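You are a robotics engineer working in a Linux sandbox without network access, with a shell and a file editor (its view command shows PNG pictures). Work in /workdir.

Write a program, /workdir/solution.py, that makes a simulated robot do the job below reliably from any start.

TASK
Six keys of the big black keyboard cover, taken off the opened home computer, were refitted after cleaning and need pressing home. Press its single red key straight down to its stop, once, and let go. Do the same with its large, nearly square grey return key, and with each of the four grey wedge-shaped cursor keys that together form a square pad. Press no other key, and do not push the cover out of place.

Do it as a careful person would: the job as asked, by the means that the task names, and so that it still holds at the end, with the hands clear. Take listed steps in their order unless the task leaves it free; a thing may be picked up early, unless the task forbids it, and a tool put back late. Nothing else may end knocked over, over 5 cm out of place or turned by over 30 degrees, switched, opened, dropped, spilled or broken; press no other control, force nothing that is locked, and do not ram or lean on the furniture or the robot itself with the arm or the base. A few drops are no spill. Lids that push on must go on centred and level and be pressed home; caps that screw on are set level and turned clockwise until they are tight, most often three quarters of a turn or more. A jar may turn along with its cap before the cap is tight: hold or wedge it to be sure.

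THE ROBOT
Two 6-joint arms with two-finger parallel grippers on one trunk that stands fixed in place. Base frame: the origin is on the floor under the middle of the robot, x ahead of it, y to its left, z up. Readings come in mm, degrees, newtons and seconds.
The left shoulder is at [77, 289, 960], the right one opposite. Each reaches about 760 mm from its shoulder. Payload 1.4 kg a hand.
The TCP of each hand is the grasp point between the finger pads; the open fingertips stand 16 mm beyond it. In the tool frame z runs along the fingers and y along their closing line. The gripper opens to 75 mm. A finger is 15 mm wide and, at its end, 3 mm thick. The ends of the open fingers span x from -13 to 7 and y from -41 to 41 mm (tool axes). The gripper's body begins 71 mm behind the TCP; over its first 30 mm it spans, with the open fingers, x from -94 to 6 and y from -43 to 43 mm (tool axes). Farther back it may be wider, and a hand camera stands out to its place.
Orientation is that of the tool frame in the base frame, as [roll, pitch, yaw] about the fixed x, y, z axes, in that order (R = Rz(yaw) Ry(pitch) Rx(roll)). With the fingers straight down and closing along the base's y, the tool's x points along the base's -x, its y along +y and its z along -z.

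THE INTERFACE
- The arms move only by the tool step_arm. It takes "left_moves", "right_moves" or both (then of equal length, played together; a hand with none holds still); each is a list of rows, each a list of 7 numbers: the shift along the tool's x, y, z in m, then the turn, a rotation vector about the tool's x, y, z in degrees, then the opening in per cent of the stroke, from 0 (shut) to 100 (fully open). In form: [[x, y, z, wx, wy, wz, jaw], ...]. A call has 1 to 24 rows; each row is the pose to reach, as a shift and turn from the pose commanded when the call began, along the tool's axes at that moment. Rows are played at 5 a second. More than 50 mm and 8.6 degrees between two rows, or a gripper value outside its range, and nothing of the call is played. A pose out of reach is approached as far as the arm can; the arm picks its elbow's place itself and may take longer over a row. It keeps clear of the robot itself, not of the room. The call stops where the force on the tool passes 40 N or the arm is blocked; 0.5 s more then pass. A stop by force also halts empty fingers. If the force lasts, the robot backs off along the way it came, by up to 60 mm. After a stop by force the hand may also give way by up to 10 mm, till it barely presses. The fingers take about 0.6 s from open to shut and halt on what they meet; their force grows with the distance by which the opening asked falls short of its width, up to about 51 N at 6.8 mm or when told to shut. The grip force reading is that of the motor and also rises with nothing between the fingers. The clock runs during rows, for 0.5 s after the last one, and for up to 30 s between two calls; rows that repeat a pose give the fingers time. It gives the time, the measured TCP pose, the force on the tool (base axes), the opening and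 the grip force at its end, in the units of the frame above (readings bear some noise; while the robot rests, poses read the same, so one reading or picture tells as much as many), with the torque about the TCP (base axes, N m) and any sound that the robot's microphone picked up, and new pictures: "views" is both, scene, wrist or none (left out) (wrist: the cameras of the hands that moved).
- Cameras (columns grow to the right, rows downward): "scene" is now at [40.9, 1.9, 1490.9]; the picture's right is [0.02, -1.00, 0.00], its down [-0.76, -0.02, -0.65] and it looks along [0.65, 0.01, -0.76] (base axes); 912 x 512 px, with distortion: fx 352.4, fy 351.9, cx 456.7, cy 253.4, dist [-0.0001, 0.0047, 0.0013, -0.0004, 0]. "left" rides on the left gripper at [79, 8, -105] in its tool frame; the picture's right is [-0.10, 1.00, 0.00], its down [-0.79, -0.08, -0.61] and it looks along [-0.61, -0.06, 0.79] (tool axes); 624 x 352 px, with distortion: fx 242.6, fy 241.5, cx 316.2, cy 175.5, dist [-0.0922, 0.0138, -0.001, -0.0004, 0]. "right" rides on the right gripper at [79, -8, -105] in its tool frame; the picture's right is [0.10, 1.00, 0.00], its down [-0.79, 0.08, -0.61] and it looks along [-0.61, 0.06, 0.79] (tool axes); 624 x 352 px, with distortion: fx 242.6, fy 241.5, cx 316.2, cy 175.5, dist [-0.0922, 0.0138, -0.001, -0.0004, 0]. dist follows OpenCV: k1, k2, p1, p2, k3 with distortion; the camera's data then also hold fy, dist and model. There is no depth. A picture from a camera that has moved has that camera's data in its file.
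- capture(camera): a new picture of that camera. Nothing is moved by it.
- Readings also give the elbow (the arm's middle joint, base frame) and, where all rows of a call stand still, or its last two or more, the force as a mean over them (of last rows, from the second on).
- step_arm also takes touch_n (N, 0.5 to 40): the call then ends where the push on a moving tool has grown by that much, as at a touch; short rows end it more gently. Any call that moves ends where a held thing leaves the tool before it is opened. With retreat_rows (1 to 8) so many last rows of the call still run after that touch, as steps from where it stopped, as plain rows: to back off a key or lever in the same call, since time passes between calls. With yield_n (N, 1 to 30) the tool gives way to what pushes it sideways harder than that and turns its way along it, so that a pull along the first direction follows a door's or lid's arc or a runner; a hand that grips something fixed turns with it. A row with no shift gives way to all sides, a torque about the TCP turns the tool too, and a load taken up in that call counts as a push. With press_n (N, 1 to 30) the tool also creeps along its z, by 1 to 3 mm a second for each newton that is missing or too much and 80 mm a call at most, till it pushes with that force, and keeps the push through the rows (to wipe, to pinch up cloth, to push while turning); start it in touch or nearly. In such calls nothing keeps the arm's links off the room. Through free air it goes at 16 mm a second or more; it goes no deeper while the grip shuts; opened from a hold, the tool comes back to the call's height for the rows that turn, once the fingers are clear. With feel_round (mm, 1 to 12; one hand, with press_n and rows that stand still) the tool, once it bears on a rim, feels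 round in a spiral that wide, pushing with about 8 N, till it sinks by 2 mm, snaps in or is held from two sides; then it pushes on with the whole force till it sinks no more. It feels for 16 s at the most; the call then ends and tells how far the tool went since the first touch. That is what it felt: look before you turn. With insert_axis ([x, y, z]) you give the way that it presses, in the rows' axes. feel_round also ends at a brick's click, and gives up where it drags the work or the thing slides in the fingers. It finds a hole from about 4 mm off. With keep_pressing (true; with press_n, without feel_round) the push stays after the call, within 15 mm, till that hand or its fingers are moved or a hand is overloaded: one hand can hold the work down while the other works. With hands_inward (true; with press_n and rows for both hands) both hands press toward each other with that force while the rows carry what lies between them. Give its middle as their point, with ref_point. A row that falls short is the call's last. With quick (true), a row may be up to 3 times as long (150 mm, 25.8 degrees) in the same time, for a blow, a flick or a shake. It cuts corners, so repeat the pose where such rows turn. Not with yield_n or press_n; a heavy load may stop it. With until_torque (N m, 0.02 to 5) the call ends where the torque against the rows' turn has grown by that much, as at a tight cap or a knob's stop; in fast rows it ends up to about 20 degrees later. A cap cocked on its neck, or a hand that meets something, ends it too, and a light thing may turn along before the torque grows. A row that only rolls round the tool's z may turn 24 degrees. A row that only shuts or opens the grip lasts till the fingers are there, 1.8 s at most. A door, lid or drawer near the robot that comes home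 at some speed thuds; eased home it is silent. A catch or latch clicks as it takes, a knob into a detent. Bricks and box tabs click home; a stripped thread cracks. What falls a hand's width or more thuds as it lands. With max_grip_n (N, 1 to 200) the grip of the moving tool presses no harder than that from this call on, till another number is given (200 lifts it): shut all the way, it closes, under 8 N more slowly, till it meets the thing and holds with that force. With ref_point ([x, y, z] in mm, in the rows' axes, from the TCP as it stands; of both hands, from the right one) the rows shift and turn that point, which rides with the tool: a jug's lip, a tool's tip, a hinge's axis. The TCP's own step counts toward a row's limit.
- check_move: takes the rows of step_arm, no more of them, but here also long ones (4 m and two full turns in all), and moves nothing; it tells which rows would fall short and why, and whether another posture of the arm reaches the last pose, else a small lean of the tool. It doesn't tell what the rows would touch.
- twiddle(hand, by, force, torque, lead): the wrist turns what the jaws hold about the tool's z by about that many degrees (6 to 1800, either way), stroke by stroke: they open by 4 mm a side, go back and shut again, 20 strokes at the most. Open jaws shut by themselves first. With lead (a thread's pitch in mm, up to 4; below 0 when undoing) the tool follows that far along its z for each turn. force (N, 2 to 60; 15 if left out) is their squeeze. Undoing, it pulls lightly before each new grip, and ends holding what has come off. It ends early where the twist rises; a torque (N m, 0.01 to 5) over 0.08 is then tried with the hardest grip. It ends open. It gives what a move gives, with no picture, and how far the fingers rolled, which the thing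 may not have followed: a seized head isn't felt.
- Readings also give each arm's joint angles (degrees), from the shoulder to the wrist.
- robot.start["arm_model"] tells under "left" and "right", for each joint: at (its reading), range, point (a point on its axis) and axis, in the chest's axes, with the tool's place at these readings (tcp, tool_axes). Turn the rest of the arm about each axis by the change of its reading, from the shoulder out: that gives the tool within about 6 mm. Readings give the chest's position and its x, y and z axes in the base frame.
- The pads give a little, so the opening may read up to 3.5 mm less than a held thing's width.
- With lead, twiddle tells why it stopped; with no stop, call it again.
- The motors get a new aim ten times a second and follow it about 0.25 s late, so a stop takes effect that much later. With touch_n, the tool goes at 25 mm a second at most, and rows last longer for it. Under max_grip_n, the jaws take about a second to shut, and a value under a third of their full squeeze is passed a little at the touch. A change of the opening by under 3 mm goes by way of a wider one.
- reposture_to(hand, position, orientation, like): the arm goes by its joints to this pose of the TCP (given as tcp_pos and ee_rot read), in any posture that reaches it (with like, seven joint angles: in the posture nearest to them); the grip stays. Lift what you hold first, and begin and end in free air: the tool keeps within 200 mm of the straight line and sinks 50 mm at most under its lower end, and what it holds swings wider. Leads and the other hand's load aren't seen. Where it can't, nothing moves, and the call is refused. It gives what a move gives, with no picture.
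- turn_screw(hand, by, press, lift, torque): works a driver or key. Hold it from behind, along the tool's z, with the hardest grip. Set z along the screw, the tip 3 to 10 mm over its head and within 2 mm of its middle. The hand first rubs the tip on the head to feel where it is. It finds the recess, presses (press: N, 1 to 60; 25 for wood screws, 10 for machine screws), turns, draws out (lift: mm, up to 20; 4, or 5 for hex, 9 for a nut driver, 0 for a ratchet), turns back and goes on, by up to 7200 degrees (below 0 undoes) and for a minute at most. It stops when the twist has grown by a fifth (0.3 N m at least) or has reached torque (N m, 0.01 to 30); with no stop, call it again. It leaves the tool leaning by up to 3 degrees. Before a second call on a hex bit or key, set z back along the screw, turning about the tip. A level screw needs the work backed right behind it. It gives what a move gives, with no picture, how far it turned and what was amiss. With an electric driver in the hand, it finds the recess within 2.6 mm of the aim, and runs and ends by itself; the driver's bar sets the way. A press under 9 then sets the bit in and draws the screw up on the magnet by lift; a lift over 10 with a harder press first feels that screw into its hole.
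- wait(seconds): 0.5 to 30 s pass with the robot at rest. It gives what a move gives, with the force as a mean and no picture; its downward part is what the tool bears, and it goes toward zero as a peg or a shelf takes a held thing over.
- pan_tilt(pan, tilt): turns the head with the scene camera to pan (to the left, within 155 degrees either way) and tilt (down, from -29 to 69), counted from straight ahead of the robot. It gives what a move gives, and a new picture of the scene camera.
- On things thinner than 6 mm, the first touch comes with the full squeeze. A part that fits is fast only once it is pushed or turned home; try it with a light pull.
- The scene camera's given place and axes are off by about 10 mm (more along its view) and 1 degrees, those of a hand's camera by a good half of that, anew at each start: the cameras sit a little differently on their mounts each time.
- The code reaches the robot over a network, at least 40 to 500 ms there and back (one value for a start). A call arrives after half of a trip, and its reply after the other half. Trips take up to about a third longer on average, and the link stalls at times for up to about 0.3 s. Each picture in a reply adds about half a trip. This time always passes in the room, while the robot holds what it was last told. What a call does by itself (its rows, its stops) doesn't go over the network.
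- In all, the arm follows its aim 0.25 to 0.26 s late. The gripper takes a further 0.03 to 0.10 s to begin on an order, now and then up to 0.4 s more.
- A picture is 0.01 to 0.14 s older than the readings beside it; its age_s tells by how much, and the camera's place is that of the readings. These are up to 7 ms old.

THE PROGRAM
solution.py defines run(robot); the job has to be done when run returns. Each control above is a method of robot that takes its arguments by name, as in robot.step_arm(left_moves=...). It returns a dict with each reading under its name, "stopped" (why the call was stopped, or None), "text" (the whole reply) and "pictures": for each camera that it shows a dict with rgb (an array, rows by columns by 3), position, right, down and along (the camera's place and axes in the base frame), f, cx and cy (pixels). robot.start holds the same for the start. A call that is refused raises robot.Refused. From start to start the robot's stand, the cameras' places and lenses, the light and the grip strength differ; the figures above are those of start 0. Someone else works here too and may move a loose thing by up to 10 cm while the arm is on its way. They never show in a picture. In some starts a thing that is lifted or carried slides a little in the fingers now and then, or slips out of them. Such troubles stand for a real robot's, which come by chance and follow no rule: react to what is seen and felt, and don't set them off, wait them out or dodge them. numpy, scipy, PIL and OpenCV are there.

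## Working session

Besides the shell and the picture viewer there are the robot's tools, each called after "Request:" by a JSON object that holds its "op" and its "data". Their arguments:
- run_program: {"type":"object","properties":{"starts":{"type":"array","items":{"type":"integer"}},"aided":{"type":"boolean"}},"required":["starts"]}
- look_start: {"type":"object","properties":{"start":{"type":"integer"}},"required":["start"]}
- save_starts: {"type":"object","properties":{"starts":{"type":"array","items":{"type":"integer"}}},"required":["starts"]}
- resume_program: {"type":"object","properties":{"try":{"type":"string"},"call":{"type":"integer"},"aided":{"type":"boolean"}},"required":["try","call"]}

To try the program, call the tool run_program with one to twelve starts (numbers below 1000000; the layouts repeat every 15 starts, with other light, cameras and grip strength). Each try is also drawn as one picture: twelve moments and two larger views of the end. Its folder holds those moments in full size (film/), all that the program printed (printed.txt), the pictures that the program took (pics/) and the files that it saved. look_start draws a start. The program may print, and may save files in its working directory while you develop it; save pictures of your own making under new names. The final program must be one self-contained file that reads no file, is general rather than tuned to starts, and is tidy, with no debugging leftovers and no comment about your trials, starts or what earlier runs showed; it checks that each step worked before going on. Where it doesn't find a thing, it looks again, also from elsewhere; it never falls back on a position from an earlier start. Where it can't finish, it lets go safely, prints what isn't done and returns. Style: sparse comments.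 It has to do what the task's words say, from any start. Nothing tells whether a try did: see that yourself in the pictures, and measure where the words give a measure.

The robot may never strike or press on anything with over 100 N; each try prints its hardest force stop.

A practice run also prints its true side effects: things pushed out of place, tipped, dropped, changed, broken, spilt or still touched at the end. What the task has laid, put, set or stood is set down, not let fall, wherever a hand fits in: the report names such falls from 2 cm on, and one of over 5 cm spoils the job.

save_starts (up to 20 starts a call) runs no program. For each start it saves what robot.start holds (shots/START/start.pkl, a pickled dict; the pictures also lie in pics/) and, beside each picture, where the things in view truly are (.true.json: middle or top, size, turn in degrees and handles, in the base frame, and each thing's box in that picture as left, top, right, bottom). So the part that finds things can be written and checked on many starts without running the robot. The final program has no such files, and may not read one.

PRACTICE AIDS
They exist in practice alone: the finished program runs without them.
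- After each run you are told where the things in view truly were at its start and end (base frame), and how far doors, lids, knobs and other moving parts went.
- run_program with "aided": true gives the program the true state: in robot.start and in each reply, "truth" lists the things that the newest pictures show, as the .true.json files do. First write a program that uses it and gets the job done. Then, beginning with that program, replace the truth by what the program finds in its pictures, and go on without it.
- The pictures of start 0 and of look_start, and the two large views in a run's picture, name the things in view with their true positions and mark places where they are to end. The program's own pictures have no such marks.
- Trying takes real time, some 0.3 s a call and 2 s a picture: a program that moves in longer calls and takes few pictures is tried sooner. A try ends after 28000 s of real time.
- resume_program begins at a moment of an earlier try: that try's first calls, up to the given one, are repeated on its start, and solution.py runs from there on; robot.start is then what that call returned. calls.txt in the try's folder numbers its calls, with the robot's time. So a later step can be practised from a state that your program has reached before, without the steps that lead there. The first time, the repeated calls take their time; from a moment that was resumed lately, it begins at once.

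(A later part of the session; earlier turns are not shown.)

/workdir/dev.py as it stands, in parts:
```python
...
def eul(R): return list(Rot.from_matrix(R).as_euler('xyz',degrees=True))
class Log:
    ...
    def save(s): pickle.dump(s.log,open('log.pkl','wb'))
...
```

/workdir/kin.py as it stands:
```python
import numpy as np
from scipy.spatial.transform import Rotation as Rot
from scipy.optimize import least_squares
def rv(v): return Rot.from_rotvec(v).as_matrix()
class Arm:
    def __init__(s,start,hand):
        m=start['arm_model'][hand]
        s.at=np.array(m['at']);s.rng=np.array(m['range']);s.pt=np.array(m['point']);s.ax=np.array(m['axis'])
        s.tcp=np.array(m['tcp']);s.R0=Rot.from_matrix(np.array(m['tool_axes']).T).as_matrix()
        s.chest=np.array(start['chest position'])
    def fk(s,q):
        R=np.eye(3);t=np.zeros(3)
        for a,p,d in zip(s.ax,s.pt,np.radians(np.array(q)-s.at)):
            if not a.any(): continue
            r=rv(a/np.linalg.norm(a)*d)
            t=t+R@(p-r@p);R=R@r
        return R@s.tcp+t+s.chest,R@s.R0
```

Request:
{"op": "run_program", "data": {"starts": [1,2], "aided": true}}

```text
start 1: the program crashed; ended at 18 s after 14 calls; force stops 0; side effects: none; picture: runs/005_start1/film.png
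truly, at the start (base frame, mm): computer second stop key middle [619.0, 87.0, 802.0], slid to -0.0 (shut 0.0, open 4.0); computer return key middle [569.0, 48.0, 790.0], slid to -0.0 (shut 0.0, open 4.0); computer cursor up key middle [635.0, 25.0, 793.0], slid to -0.0 (shut 0.0, open 4.0); computer cursor right key middle [635.0, -5.0, 789.0], slid to -0.0 (shut 0.0, open 4.0); computer cursor down key middle [605.0, -6.0, 785.0], slid to -0.0 (shut 0.0, open 4.0); computer cursor left key middle [604.0, 25.0, 789.0], slid to -0.0 (shut 0.0, open 4.0); computer second shift key middle [365.0, 208.0, 784.0], slid to -0.0 (shut 0.0, open 4.0); computer caps key middle [379.0, 168.0, 780.0], slid to -0.0 (shut 0.0, open 4.0); computer ctrl key middle [375.0, 225.0, 788.0], slid to -0.0 (shut 0.0, open 4.0); computer letter z key middle [387.0, 187.0, 784.0], slid to -0.0 (shut 0.0, open 4.0); computer letter a key middle [393.0, 207.0, 788.0], slid to -0.0 (shut 0.0, open 4.0); computer letter x key middle [401.0, 173.0, 784.0], slid to -0.0 (shut 0.0, open 4.0); computer code key middle [396.0, 152.0, 780.0], slid to -0.0 (shut 0.0, open 4.0); computer tab key middle [388.0, 238.0, 791.0], slid to -0.0 (shut 0.0, open 4.0); computer letter s key middle [407.0, 193.0, 788.0], slid to -0.0 (shut 0.0, open 4.0); computer letter q key middle [407.0, 220.0, 791.0], slid to -0.0 (shut 0.0, open 4.0)
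truly, at the end (base frame, mm): computer second stop key middle [619.0, 87.0, 802.0], slid to -0.0 (shut 0.0, open 4.0); computer return key middle [569.0, 48.0, 790.0], slid to -0.0 (shut 0.0, open 4.0); computer cursor up key middle [635.0, 25.0, 793.0], slid to -0.0 (shut 0.0, open 4.0); computer cursor right key middle [635.0, -5.0, 789.0], slid to -0.0 (shut 0.0, open 4.0); computer cursor down key middle [605.0, -6.0, 785.0], slid to -0.0 (shut 0.0, open 4.0); computer cursor left key middle [604.0, 25.0, 789.0], slid to -0.0 (shut 0.0, open 4.0); computer home key middle [558.0, 147.0, 802.0], slid to -0.0 (shut 0.0, open 4.0); computer function five key middle [517.0, 188.0, 802.0], slid to -0.0 (shut 0.0, open 4.0); computer ins key middle [579.0, 127.0, 802.0], slid to -0.0 (shut 0.0, open 4.0); computer function four key middle [495.0, 209.0, 802.0], slid to -0.0 (shut 0.0, open 4.0); computer del key middle [599.0, 107.0, 802.0], slid to -0.0 (shut 0.0, open 4.0); computer eight key middle [523.0, 132.0, 795.0], slid to -0.0 (shut 0.0, open 4.0); computer seven key middle [510.0, 145.0, 795.0], slid to -0.0 (shut 0.0, open 4.0); computer nine key middle [537.0, 118.0, 795.0], slid to -0.0 (shut 0.0, open 4.0); computer six key middle [496.0, 158.0, 795.0], slid to -0.0 (shut 0.0, open 4.0); computer zero key middle [550.0, 105.0, 795.0], slid to -0.0 (shut 0.0, open 4.0)
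truly, parts that move: computer second stop key slides from 0 (shut) to 4 (open) mm: -0 at the start, -0 to -0 on the way, -0 at the end; computer return key slides from 0 (shut) to 4 (open) mm: -0 at the start, -0 to -0 on the way, -0 at the end; computer cursor up key slides from 0 (shut) to 4 (open) mm: -0 at the start, -0 to -0 on the way, -0 at the end; computer cursor right key slides from 0 (shut) to 4 (open) mm: -0 at the start, -0 to -0 on the way, -0 at the end; computer cursor down key slides from 0 (shut) to 4 (open) mm: -0 at the start, -0 to -0 on the way, -0 at the end; computer cursor left key slides from 0 (shut) to 4 (open) mm: -0 at the start, -0 to -0 on the way, -0 at the end; computer second shift key slides from 0 (shut) to 4 (open) mm: -0 at the start, -0 to -0 on the way, -0 at the end; computer caps key slides from 0 (shut) to 4 (open) mm: -0 at the start, -0 to -0 on the way, -0 at the end
5.9] [-179.2, 69.9, -169.3] [2.2, 0.2, 0.3] [1.76, 0.16, -0.06] [-10.2, 0.4, 0.0, 99.8, 9.9, 89.7, 0.2] 0.0
[ 554.7  167.6 1196.3] [[ 0.   0.3  1. ]
 [-0.   1.  -0.3]
 [-1.  -0.   0. ]]
4 go 5.1 None [555.4, 168.5, 1192.5] [-154.7, 89.2, -169.4] [2.8, 0.3, 0.8] None [14.9, 0.3, 0.0, 99.9, -9.4, 90.3, 0.4] 0.0
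5 open 6.7 None [555.4, 167.3, 1192.9] [-160.2, 89.3, -175.1] [-0.1, 0.2, -1.1] [0.82, -0.2, 0.26] [15.0, 0.3, 0.0, 99.9, -9.5, 90.2, 0.2] 74.8
6 shut 8.3 None [555.5, 167.2, 1193.3] [-161.3, 89.4, -176.2] [2.3, -0.8, 0.7] [1.39, -0.24, 0.71] [15.0, 0.3, 0.0, 99.9, -9.6, 90.2, 0.2] 0.1
[ 535.3 -383.7 1116.8] [[-0.3  0.2  0.9]
 [ 0.1  1.  -0.2]
 [-0.9  0.  -0.3]]
7 go 9.6 None [538.0, -383.7, 1118.6] [179.5, 70.4, 169.7] [3.4, 0.5, 1.0] None [-10.0, 0.4, 0.0, 99.6, 9.5, 89.8, 0.1] 74.9
8 open 10.7 None [537.9, -384.3, 1118.2] [179.6, 70.4, 169.6] [2.7, -1.4, 0.9] [2.78, -0.76, 1.52] [-10.0, 0.4, 0.0, 99.7, 9.5, 89.9, 0.1] 74.9
9 shut 12.3 None [537.9, -384.0, 1118.0] [179.6, 70.4, 169.6] [2.5, -1.2, 1.3] [3.18, -1.18, 1.54] [-10.0, 0.4, 0.0, 99.7, 9.5, 90.0, 0.1] 0.0
[ 554.8 -167.4 1196.3] [[ 0.  -0.3  1. ]
 [ 0.   1.   0.3]
 [-1.   0.   0. ]]
10 go 13.4 None [556.1, -167.1, 1193.3] [155.4, 89.3, 170.3] [0.3, 0.3, -1.5] None [15.0, 0.5, 0.0, 99.6, -9.4, 90.2, 0.3] 0.0
11 open 15.0 None [555.9, -166.1, 1193.4] [153.1, 89.3, 168.1] [3.0, 1.2, 1.9] [2.64, 0.88, 1.71] [15.1, 0.4, 0.0, 99.7, -9.5, 90.1, 0.3] 74.9
12 shut 16.6 None [556.0, -166.5, 1193.3] [153.5, 89.3, 168.5] [2.3, 0.4, 1.2] [2.54, 1.12, 1.13] [15.0, 0.4, 0.0, 99.7, -9.5, 90.0, 0.3] 0.0
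13 scene 18.0 None [556.0, -166.5, 1193.3] [153.7, 89.3, 168.8] [2.2, 0.4, 0.1] None [15.1, 0.4, 0.0, 99.7, -9.5, 90.0, 0.3] 0.0
Traceback (most recent call last):
  File "solution.py", line 14, in run
    L('go','reposture_to',hand='right',position=[400,-40,1020],orientation=[180,0,180])
    ~^^^^^^^^^^^^^^^^^^^^^^^^^^^^^^^^^^^^^^^^^^^^^^^^^^^^^^^^^^^^^^^^^^^^^^^^^^^^^^^^^^
  File "/workdir/dev.py", line 18, in __call__
    r=getattr(s.robot,fn)(**kw);h=s.hand
Refused: it found no way there; nothing moved

start 2: the program crashed; ended at 20 s after 14 calls; force stops 0; side effects: none; picture: runs/005_start2/film.png
truly, at the start (base frame, mm): computer second stop key middle [619.0, 37.0, 802.0], slid to -0.0 (shut 0.0, open 4.0); computer return key middle [569.0, -2.0, 790.0], slid to -0.0 (shut 0.0, open 4.0); computer cursor up key middle [635.0, -25.0, 793.0], slid to -0.0 (shut 0.0, open 4.0); computer cursor right key middle [635.0, -56.0, 789.0], slid to -0.0 (shut 0.0, open 4.0); computer cursor down key middle [604.0, -56.0, 785.0], slid to -0.0 (shut 0.0, open 4.0); computer cursor left key middle [604.0, -25.0, 789.0], slid to -0.0 (shut 0.0, open 4.0); game cartridge middle [362.0, 461.0, 758.0], turned -93.0 degrees; game cartridge middle [457.0, 463.0, 758.0], turned -92.0 degrees; video adapter cover middle [343.0, -371.0, 776.0], turned -37.0 degrees; computer function one key middle [430.0, 223.0, 802.0], slid to -0.0 (shut 0.0, open 4.0); desk mat middle [499.0, -150.0, 751.0], turned -90.0 degrees; computer tab key middle [388.0, 188.0, 791.0], slid to -0.0 (shut 0.0, open 4.0); computer esc key middle [408.0, 195.0, 795.0], slid to -0.0 (shut 0.0, open 4.0); opened home computer middle [453.0, -290.0, 789.0], turned -37.0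 degrees; computer ctrl key middle [375.0, 175.0, 788.0], slid to -0.0 (shut 0.0, open 4.0); computer space key middle [459.0, 40.0, 780.0], slid to -0.0 (shut 0.0, open 4.0)
truly, at the end (base frame, mm): computer second stop key middle [619.0, 37.0, 802.0], slid to -0.0 (shut 0.0, open 4.0); computer return key middle [569.0, -2.0, 790.0], slid to -0.0 (shut 0.0, open 4.0); computer cursor up key middle [635.0, -25.0, 793.0], slid to -0.0 (shut 0.0, open 4.0); computer cursor right key middle [635.0, -56.0, 789.0], slid to -0.0 (shut 0.0, open 4.0); computer cursor down key middle [604.0, -56.0, 785.0], slid to -0.0 (shut 0.0, open 4.0); computer cursor left key middle [604.0, -25.0, 789.0], slid to -0.0 (shut 0.0, open 4.0); computer function five key middle [517.0, 138.0, 802.0], slid to -0.0 (shut 0.0, open 4.0); computer function four key middle [495.0, 159.0, 802.0], slid to -0.0 (shut 0.0, open 4.0); computer home key middle [558.0, 97.0, 802.0], slid to -0.0 (shut 0.0, open 4.0); computer function three key middle [473.0, 180.0, 802.0], slid to -0.0 (shut 0.0, open 4.0); computer ins key middle [579.0, 77.0, 802.0], slid to -0.0 (shut 0.0, open 4.0); computer function two key middle [451.0, 202.0, 802.0], slid to -0.0 (shut 0.0, open 4.0); computer six key middle [496.0, 108.0, 795.0], slid to -0.0 (shut 0.0, open 4.0); computer five key middle [482.0, 122.0, 795.0], slid to -0.0 (shut 0.0, open 4.0); computer seven key middle [510.0, 95.0, 795.0], slid to -0.0 (shut 0.0, open 4.0); computer four key middle [469.0, 135.0, 795.0], slid to -0.0 (shut 0.0, open 4.0)
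truly, parts that move: computer second stop key slides from 0 (shut) to 4 (open) mm: -0 at the start, -0 to -0 on the way, -0 at the end; computer return key slides from 0 (shut) to 4 (open) mm: -0 at the start, -0 to -0 on the way, -0 at the end; computer cursor up key slides from 0 (shut) to 4 (open) mm: -0 at the start, -0 to -0 on the way, -0 at the end; computer cursor right key slides from 0 (shut) to 4 (open) mm: -0 at the start, -0 to -0 on the way, -0 at the end; computer cursor down key slides from 0 (shut) to 4 (open) mm: -0 at the start, -0 to -0 on the way, -0 at the end; computer cursor left key slides from 0 (shut) to 4 (open) mm: -0 at the start, -0 to -0 on the way, -0 at the end; computer function one key slides from 0 (shut) to 4 (open) mm: -0 at the start, -0 to -0 on the way, -0 at the end; computer tab key slides from 0 (shut) to 4 (open) mm: -0 at the start, -0 to -0 on the way, -0 at the end
 [179.8, 69.8, -170.1] [2.3, 0.7, 0.2] [1.22, 0.66, 0.31] [-10.0, 0.4, 0.0, 99.8, 10.0, 90.1, 0.0] 0.2
[ 554.8  167.7 1196.6] [[ 0.   0.3  1. ]
 [ 0.   1.  -0.3]
 [-1.   0.  -0. ]]
4 go 5.6 None [556.2, 168.0, 1192.6] [-171.5, 89.4, 173.6] [-1.8, 0.8, -1.5] None [14.9, 0.4, 0.0, 99.8, -9.6, 90.0, 0.1] 0.2
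5 open 7.3 None [556.0, 166.8, 1192.9] [-169.2, 89.4, 175.8] [0.5, -0.7, 0.2] [0.67, -0.56, -0.73] [15.0, 0.4, 0.0, 99.8, -9.6, 89.9, 0.1] 74.7
6 shut 9.0 None [556.0, 166.9, 1193.0] [-169.2, 89.4, 175.7] [0.4, -0.1, -0.5] [0.47, -0.31, -0.41] [14.9, 0.4, 0.0, 99.8, -9.6, 89.9, 0.1] 0.0
[ 535.5 -383.7 1117.1] [[-0.3  0.2  0.9]
 [ 0.1  1.  -0.2]
 [-0.9 -0.  -0.3]]
7 go 10.4 None [537.8, -384.1, 1117.3] [179.2, 70.1, 169.1] [0.4, 0.5, -1.5] None [-9.9, 0.5, 0.0, 99.6, 9.8, 90.1, 0.3] 75.2
8 open 11.6 None [537.7, -384.5, 1117.3] [179.2, 70.1, 169.0] [2.7, -0.2, 0.9] [2.64, -0.16, 1.44] [-10.0, 0.5, 0.0, 99.6, 9.8, 90.2, 0.4] 75.2
9 shut 13.5 None [537.3, -383.5, 1115.5] [179.8, 69.9, 169.8] [2.7, -0.6, 2.6] [3.39, -0.41, 2.0] [-9.9, 0.5, 0.0, 99.8, 9.8, 90.1, 0.1] 0.2
[ 554.9 -167.3 1196.6] [[ 0.  -0.3  1. ]
 [-0.   1.   0.3]
 [-1.  -0.   0. ]]
10 go 14.7 None [555.1, -167.0, 1191.4] [156.8, 89.0, 172.0] [2.4, 1.3, 1.9] None [14.9, 0.3, 0.0, 100.0, -9.3, 89.6, 0.4] 0.2
11 open 16.4 None [555.5, -166.7, 1193.1] [161.9, 89.5, 177.1] [1.5, 0.9, 0.6] [1.58, 0.31, 1.09] [14.9, 0.3, 0.0, 100.0, -9.8, 89.7, 0.2] 74.4
12 shut 18.1 None [555.4, -166.6, 1193.1] [160.7, 89.5, 175.9] [1.1, -0.2, 0.6] [0.74, 0.0, -0.15] [15.0, 0.3, 0.0, 100.0, -9.8, 89.8, 0.2] 0.1
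13 scene 19.5 None [555.4, -166.6, 1193.1] [160.7, 89.5, 175.9] [1.3, 0.0, 1.1] None [15.0, 0.3, 0.0, 100.0, -9.8, 89.8, 0.2] 0.1
Traceback (most recent call last):
  File "solution.py", line 14, in run
    L('go','reposture_to',hand='right',position=[400,-40,1020],orientation=[180,0,180])
    ~^^^^^^^^^^^^^^^^^^^^^^^^^^^^^^^^^^^^^^^^^^^^^^^^^^^^^^^^^^^^^^^^^^^^^^^^^^^^^^^^^^
  File "/workdir/dev.py", line 18, in __call__
    r=getattr(s.robot,fn)(**kw);h=s.hand
Refused: it found no way there; nothing moved
```

```bash
cd /workdir; python3 -c "
import cv2,numpy as np,pickle
ims=[]
for s in (1,2):
  L=pickle.load(open(f'runs/005_start{s}/log.pkl','rb'))
  ims+=[list(r['pictures'].values())[0]['rgb'] for t,k,r in L if t in('open','shut')]
ims=[cv2.resize(i,None,fx=.75,fy=.75,interpolation=cv2.INTER_AREA) for i in ims]
cv2.imwrite('v/b.png',np.vstack([np.hstack(ims[r*4:r*4+4]) for r in range(4)])[...,::-1])
"
```

```text
(no output)
```

View /workdir/v/b.png

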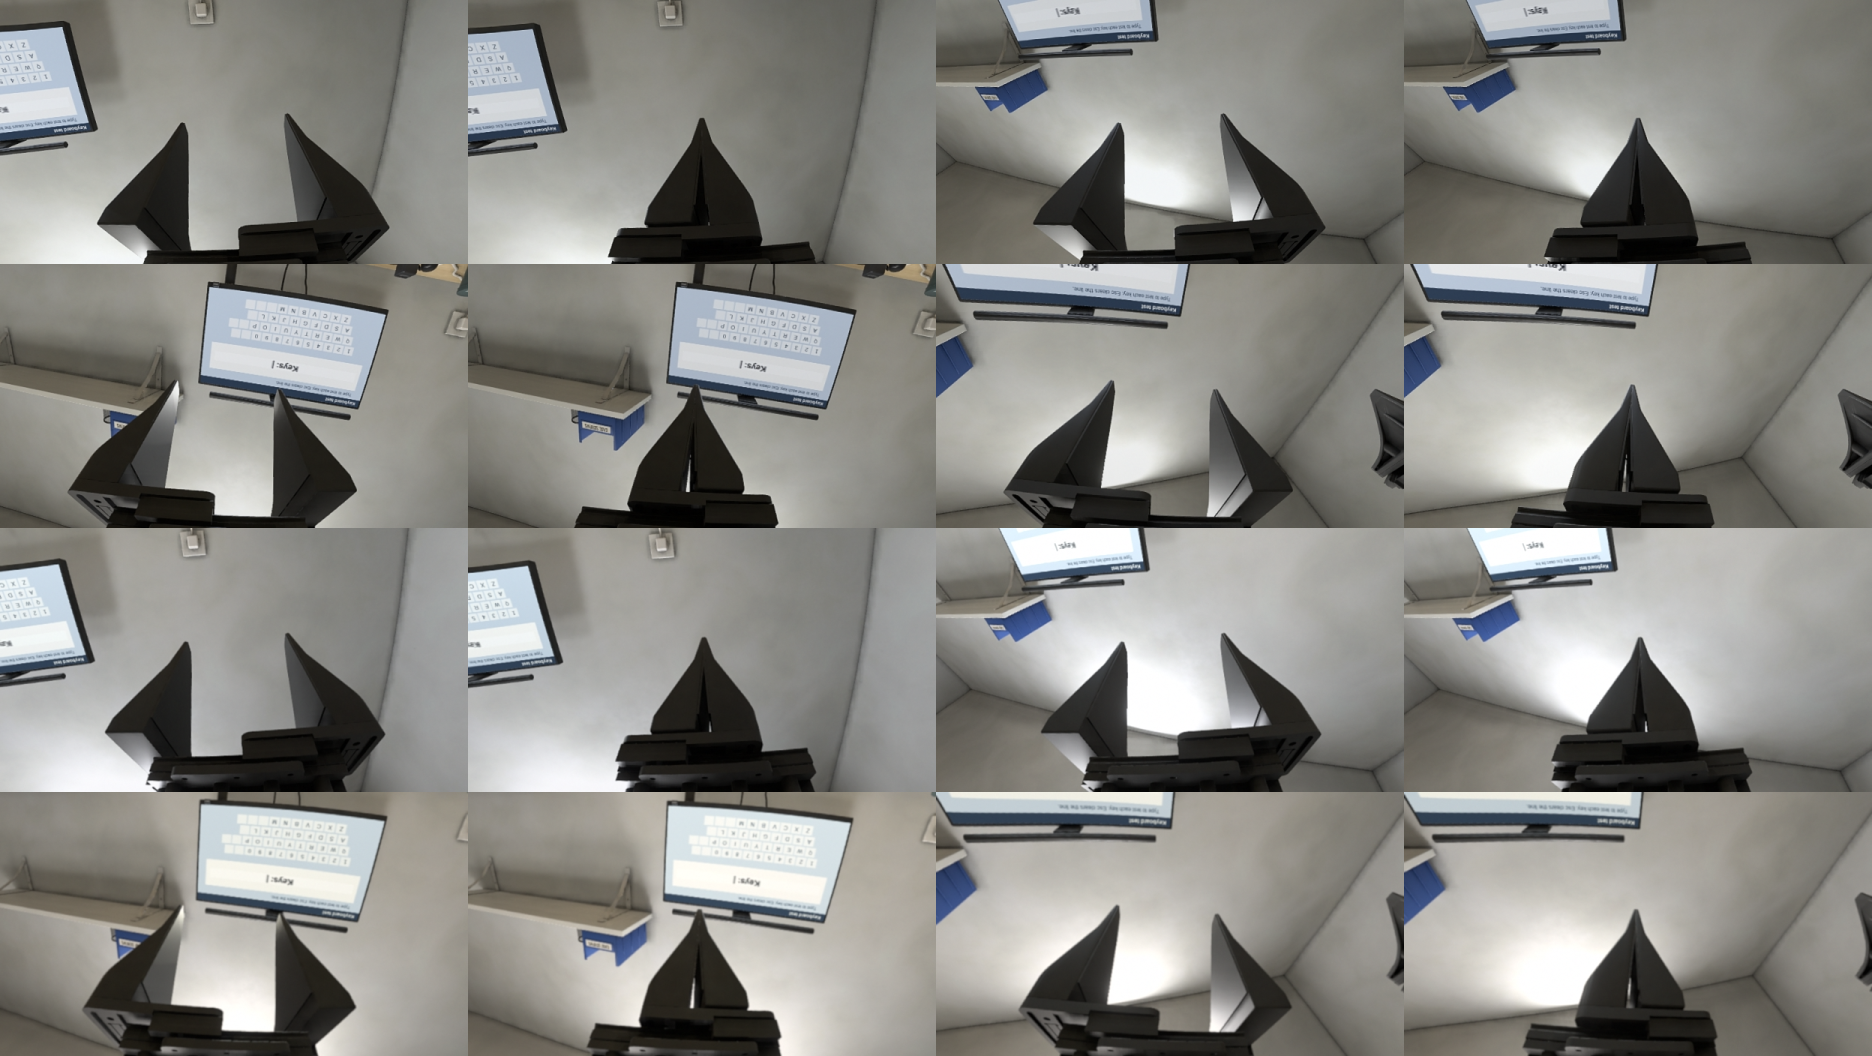

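```bash
cd /workdir; cat > t8.py <<'E'
import pickle
from dev import *
S=pickle.load(open('shots/1/start.pkl','rb'))
A=Arm(S,'right');B=Arm(S,'left')
q=[35,0,0,100,-10,90,0];p,R=A.fk(q);print(p,R)
cam=np.array([79,8,-105]);al=np.array([-.61,-.06,.79])
def f(x):
    ql=[x[0],x[1],0,*x[2:]];pl,Rl=B.fk(ql)
    c=pl+Rl@cam;d=Rl@np.array([-.35,-.03,.94])
    return np.r_[c+d*200-(p+R[:,2]*5),(d+R[:,1])*100]
r=least_squares(f,[0,20,90,0,40,0],bounds=([-148,-88,2,-85,5,-115],[173,118,170,85,175,115]));print(r.x,r.fun)
r=least_squares(f,[0,20,90,0,140,0],bounds=([-148,-88,2,-85,5,-115],[173,118,170,85,175,115]));print(r.x,r.fun)
E
python3 t8.py
```

```text
[ 479.6   -6.3 1196.3] [[ 0.  -0.6  0.8]
 [ 0.   0.8  0.6]
 [-1.   0.   0. ]]
[ 9.7 16.6 63.2 35.8 31.4 34.2] [ 0.  -0.   0.   0.2 -0.3 -0. ]
[ 39.4  -8.6  91.1  21.8  89.3 -42.5] [ 0.  -0.  -0.   0.2 -0.3 -0. ]
```

```bash
cd /workdir; cat > solution.py <<'E'
import sys; sys.path.insert(0,'/workdir')
from dev import *
def run(robot):
    L=Log(robot);S=robot.start
    try:
        A=Arm(S,'right');B=Arm(S,'left')
        L('left','reposture_to',hand='left',position=[270,450,1020],orientation=[180,0,180])
        q=[35,0,0,100,-10,90,0];p,R=A.fk(q)
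        L('go','reposture_to',hand='right',position=list(p),orientation=eul(R),like=q)
        L('shut','step_arm',right_moves=[[0,0,0,0,0,0,0]]*3,left_moves=[[0,0,0,0,0,0,100]]*3)
        q=[9.7,16.6,0,63.2,35.8,31.4,34.2];p,R=B.fk(q);p=p-R[:,2]*10
        L('go','reposture_to',hand='left',position=list(p),orientation=eul(R),like=q)
        L('side','step_arm',left_moves=[[0,0,0,0,0,0,100]]*3,right_moves=[[0,0,0,0,0,0,0]]*3,views='both')
    finally: L.save()
E
```

```text
(no output)
```

Request:
{"op": "run_program", "data": {"starts": [1], "aided": true}}

```text
start 1: the program ran to its end; ended at 7 s after 5 calls; force stops 0; side effects: none; picture: runs/006_start1/film.png
truly, at the start (base frame, mm): computer second stop key middle [619.0, 87.0, 802.0], slid to -0.0 (shut 0.0, open 4.0); computer return key middle [569.0, 48.0, 790.0], slid to -0.0 (shut 0.0, open 4.0); computer cursor up key middle [635.0, 25.0, 793.0], slid to -0.0 (shut 0.0, open 4.0); computer cursor right key middle [635.0, -5.0, 789.0], slid to -0.0 (shut 0.0, open 4.0); computer cursor down key middle [605.0, -6.0, 785.0], slid to -0.0 (shut 0.0, open 4.0); computer cursor left key middle [604.0, 25.0, 789.0], slid to -0.0 (shut 0.0, open 4.0); computer second shift key middle [365.0, 208.0, 784.0], slid to -0.0 (shut 0.0, open 4.0); computer caps key middle [379.0, 168.0, 780.0], slid to -0.0 (shut 0.0, open 4.0); computer ctrl key middle [375.0, 225.0, 788.0], slid to -0.0 (shut 0.0, open 4.0); computer letter z key middle [387.0, 187.0, 784.0], slid to -0.0 (shut 0.0, open 4.0); computer letter a key middle [393.0, 207.0, 788.0], slid to -0.0 (shut 0.0, open 4.0); computer letter x key middle [401.0, 173.0, 784.0], slid to -0.0 (shut 0.0, open 4.0); computer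 code key middle [396.0, 152.0, 780.0], slid to -0.0 (shut 0.0, open 4.0); computer tab key middle [388.0, 238.0, 791.0], slid to -0.0 (shut 0.0, open 4.0); computer letter s key middle [407.0, 193.0, 788.0], slid to -0.0 (shut 0.0, open 4.0); computer letter q key middle [407.0, 220.0, 791.0], slid to -0.0 (shut 0.0, open 4.0)
truly, at the end (base frame, mm): computer second stop key middle [619.0, 87.0, 802.0], slid to -0.0 (shut 0.0, open 4.0); computer return key middle [569.0, 48.0, 790.0], slid to -0.0 (shut 0.0, open 4.0); computer cursor up key middle [635.0, 25.0, 793.0], slid to -0.0 (shut 0.0, open 4.0); computer cursor right key middle [635.0, -5.0, 789.0], slid to -0.0 (shut 0.0, open 4.0); computer cursor down key middle [605.0, -6.0, 785.0], slid to -0.0 (shut 0.0, open 4.0); computer cursor left key middle [604.0, 25.0, 789.0], slid to -0.0 (shut 0.0, open 4.0); computer shift key middle [532.0, 45.0, 784.0], slid to -0.0 (shut 0.0, open 4.0); computer backslash key middle [543.0, 60.0, 788.0], slid to -0.0 (shut 0.0, open 4.0); computer graph key middle [522.0, 28.0, 780.0], slid to -0.0 (shut 0.0, open 4.0); computer apostrophe key middle [530.0, 73.0, 788.0], slid to -0.0 (shut 0.0, open 4.0); computer tilde key middle [554.0, 23.0, 784.0], slid to -0.0 (shut 0.0, open 4.0); computer close-bracket key middle [556.0, 73.0, 791.0], slid to -0.0 (shut 0.0, open 4.0); computer slash key middle [510.0, 67.0, 784.0], slid to -0.0 (shut 0.0, open 4.0); computer select key middle [539.0, 11.0, 780.0], slid to -0.0 (shut 0.0, open 4.0); computer open-bracket key middle [543.0, 87.0, 791.0], slid to -0.0 (shut 0.0, open 4.0); computer semicolon key middle [516.0, 87.0, 788.0], slid to -0.0 (shut 0.0, open 4.0)
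truly, parts that move: computer second stop key slides from 0 (shut) to 4 (open) mm: -0 at the start, -0 to -0 on the way, -0 at the end; computer return key slides from 0 (shut) to 4 (open) mm: -0 at the start, -0 to -0 on the way, -0 at the end; computer cursor up key slides from 0 (shut) to 4 (open) mm: -0 at the start, -0 to -0 on the way, -0 at the end; computer cursor right key slides from 0 (shut) to 4 (open) mm: -0 at the start, -0 to -0 on the way, -0 at the end; computer cursor down key slides from 0 (shut) to 4 (open) mm: -0 at the start, -0 to -0 on the way, -0 at the end; computer cursor left key slides from 0 (shut) to 4 (open) mm: -0 at the start, -0 to -0 on the way, -0 at the end; computer second shift key slides from 0 (shut) to 4 (open) mm: -0 at the start, -0 to -0 on the way, -0 at the end; computer caps key slides from 0 (shut) to 4 (open) mm: -0 at the start, -0 to -0 on the way, -0 at the end
1 left 1.5 None [312.6, -113.4, 981.5] [179.5, 0.0, -179.9] [-0.6, -0.6, -0.2] None [31.9, 17.0, 0.0, 84.7, 78.0, 89.5, 31.8] 74.9
2 go 2.8 None [482.1, -6.6, 1198.6] [20.7, 89.5, 55.4] [-0.3, 0.1, -0.4] None [34.8, 0.4, 0.0, 99.6, -10.5, 90.1, 0.2] 74.9
3 shut 4.3 None [481.6, -6.1, 1196.7] [31.4, 89.7, 66.1] [2.4, 1.3, 2.7] [2.03, 1.05, 0.97] [34.9, 0.3, 0.0, 99.9, -10.5, 90.2, 0.2] 0.0
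4 go 5.5 None [481.4, -5.8, 1196.6] [32.7, 89.7, 67.5] [0.8, -0.6, -0.1] None [35.0, 0.4, 0.0, 99.9, -10.5, 90.2, 0.2] 0.0
5 side 6.7 None [481.5, -6.1, 1196.6] [32.4, 89.7, 67.2] [1.7, 1.6, 1.1] [2.3, 1.12, 1.09] [34.9, 0.3, 0.0, 99.9, -10.5, 90.2, 0.2] 0.0
```

```bash
cd /workdir; python3 -c "
import cv2,numpy as np,pickle,glob
L=pickle.load(open(sorted(glob.glob('runs/*/log.pkl'))[-1],'rb'))
P=L[-1][2]['pictures']
cv2.imwrite('v/b.png',np.vstack([cv2.resize(np.uint8((P[c]['rgb']/255.)**.7*255),None,fx=2.5,fy=2.5,interpolation=cv2.INTER_CUBIC) for c in('left','right')])[...,::-1])
"
```

```text
(no output)
```

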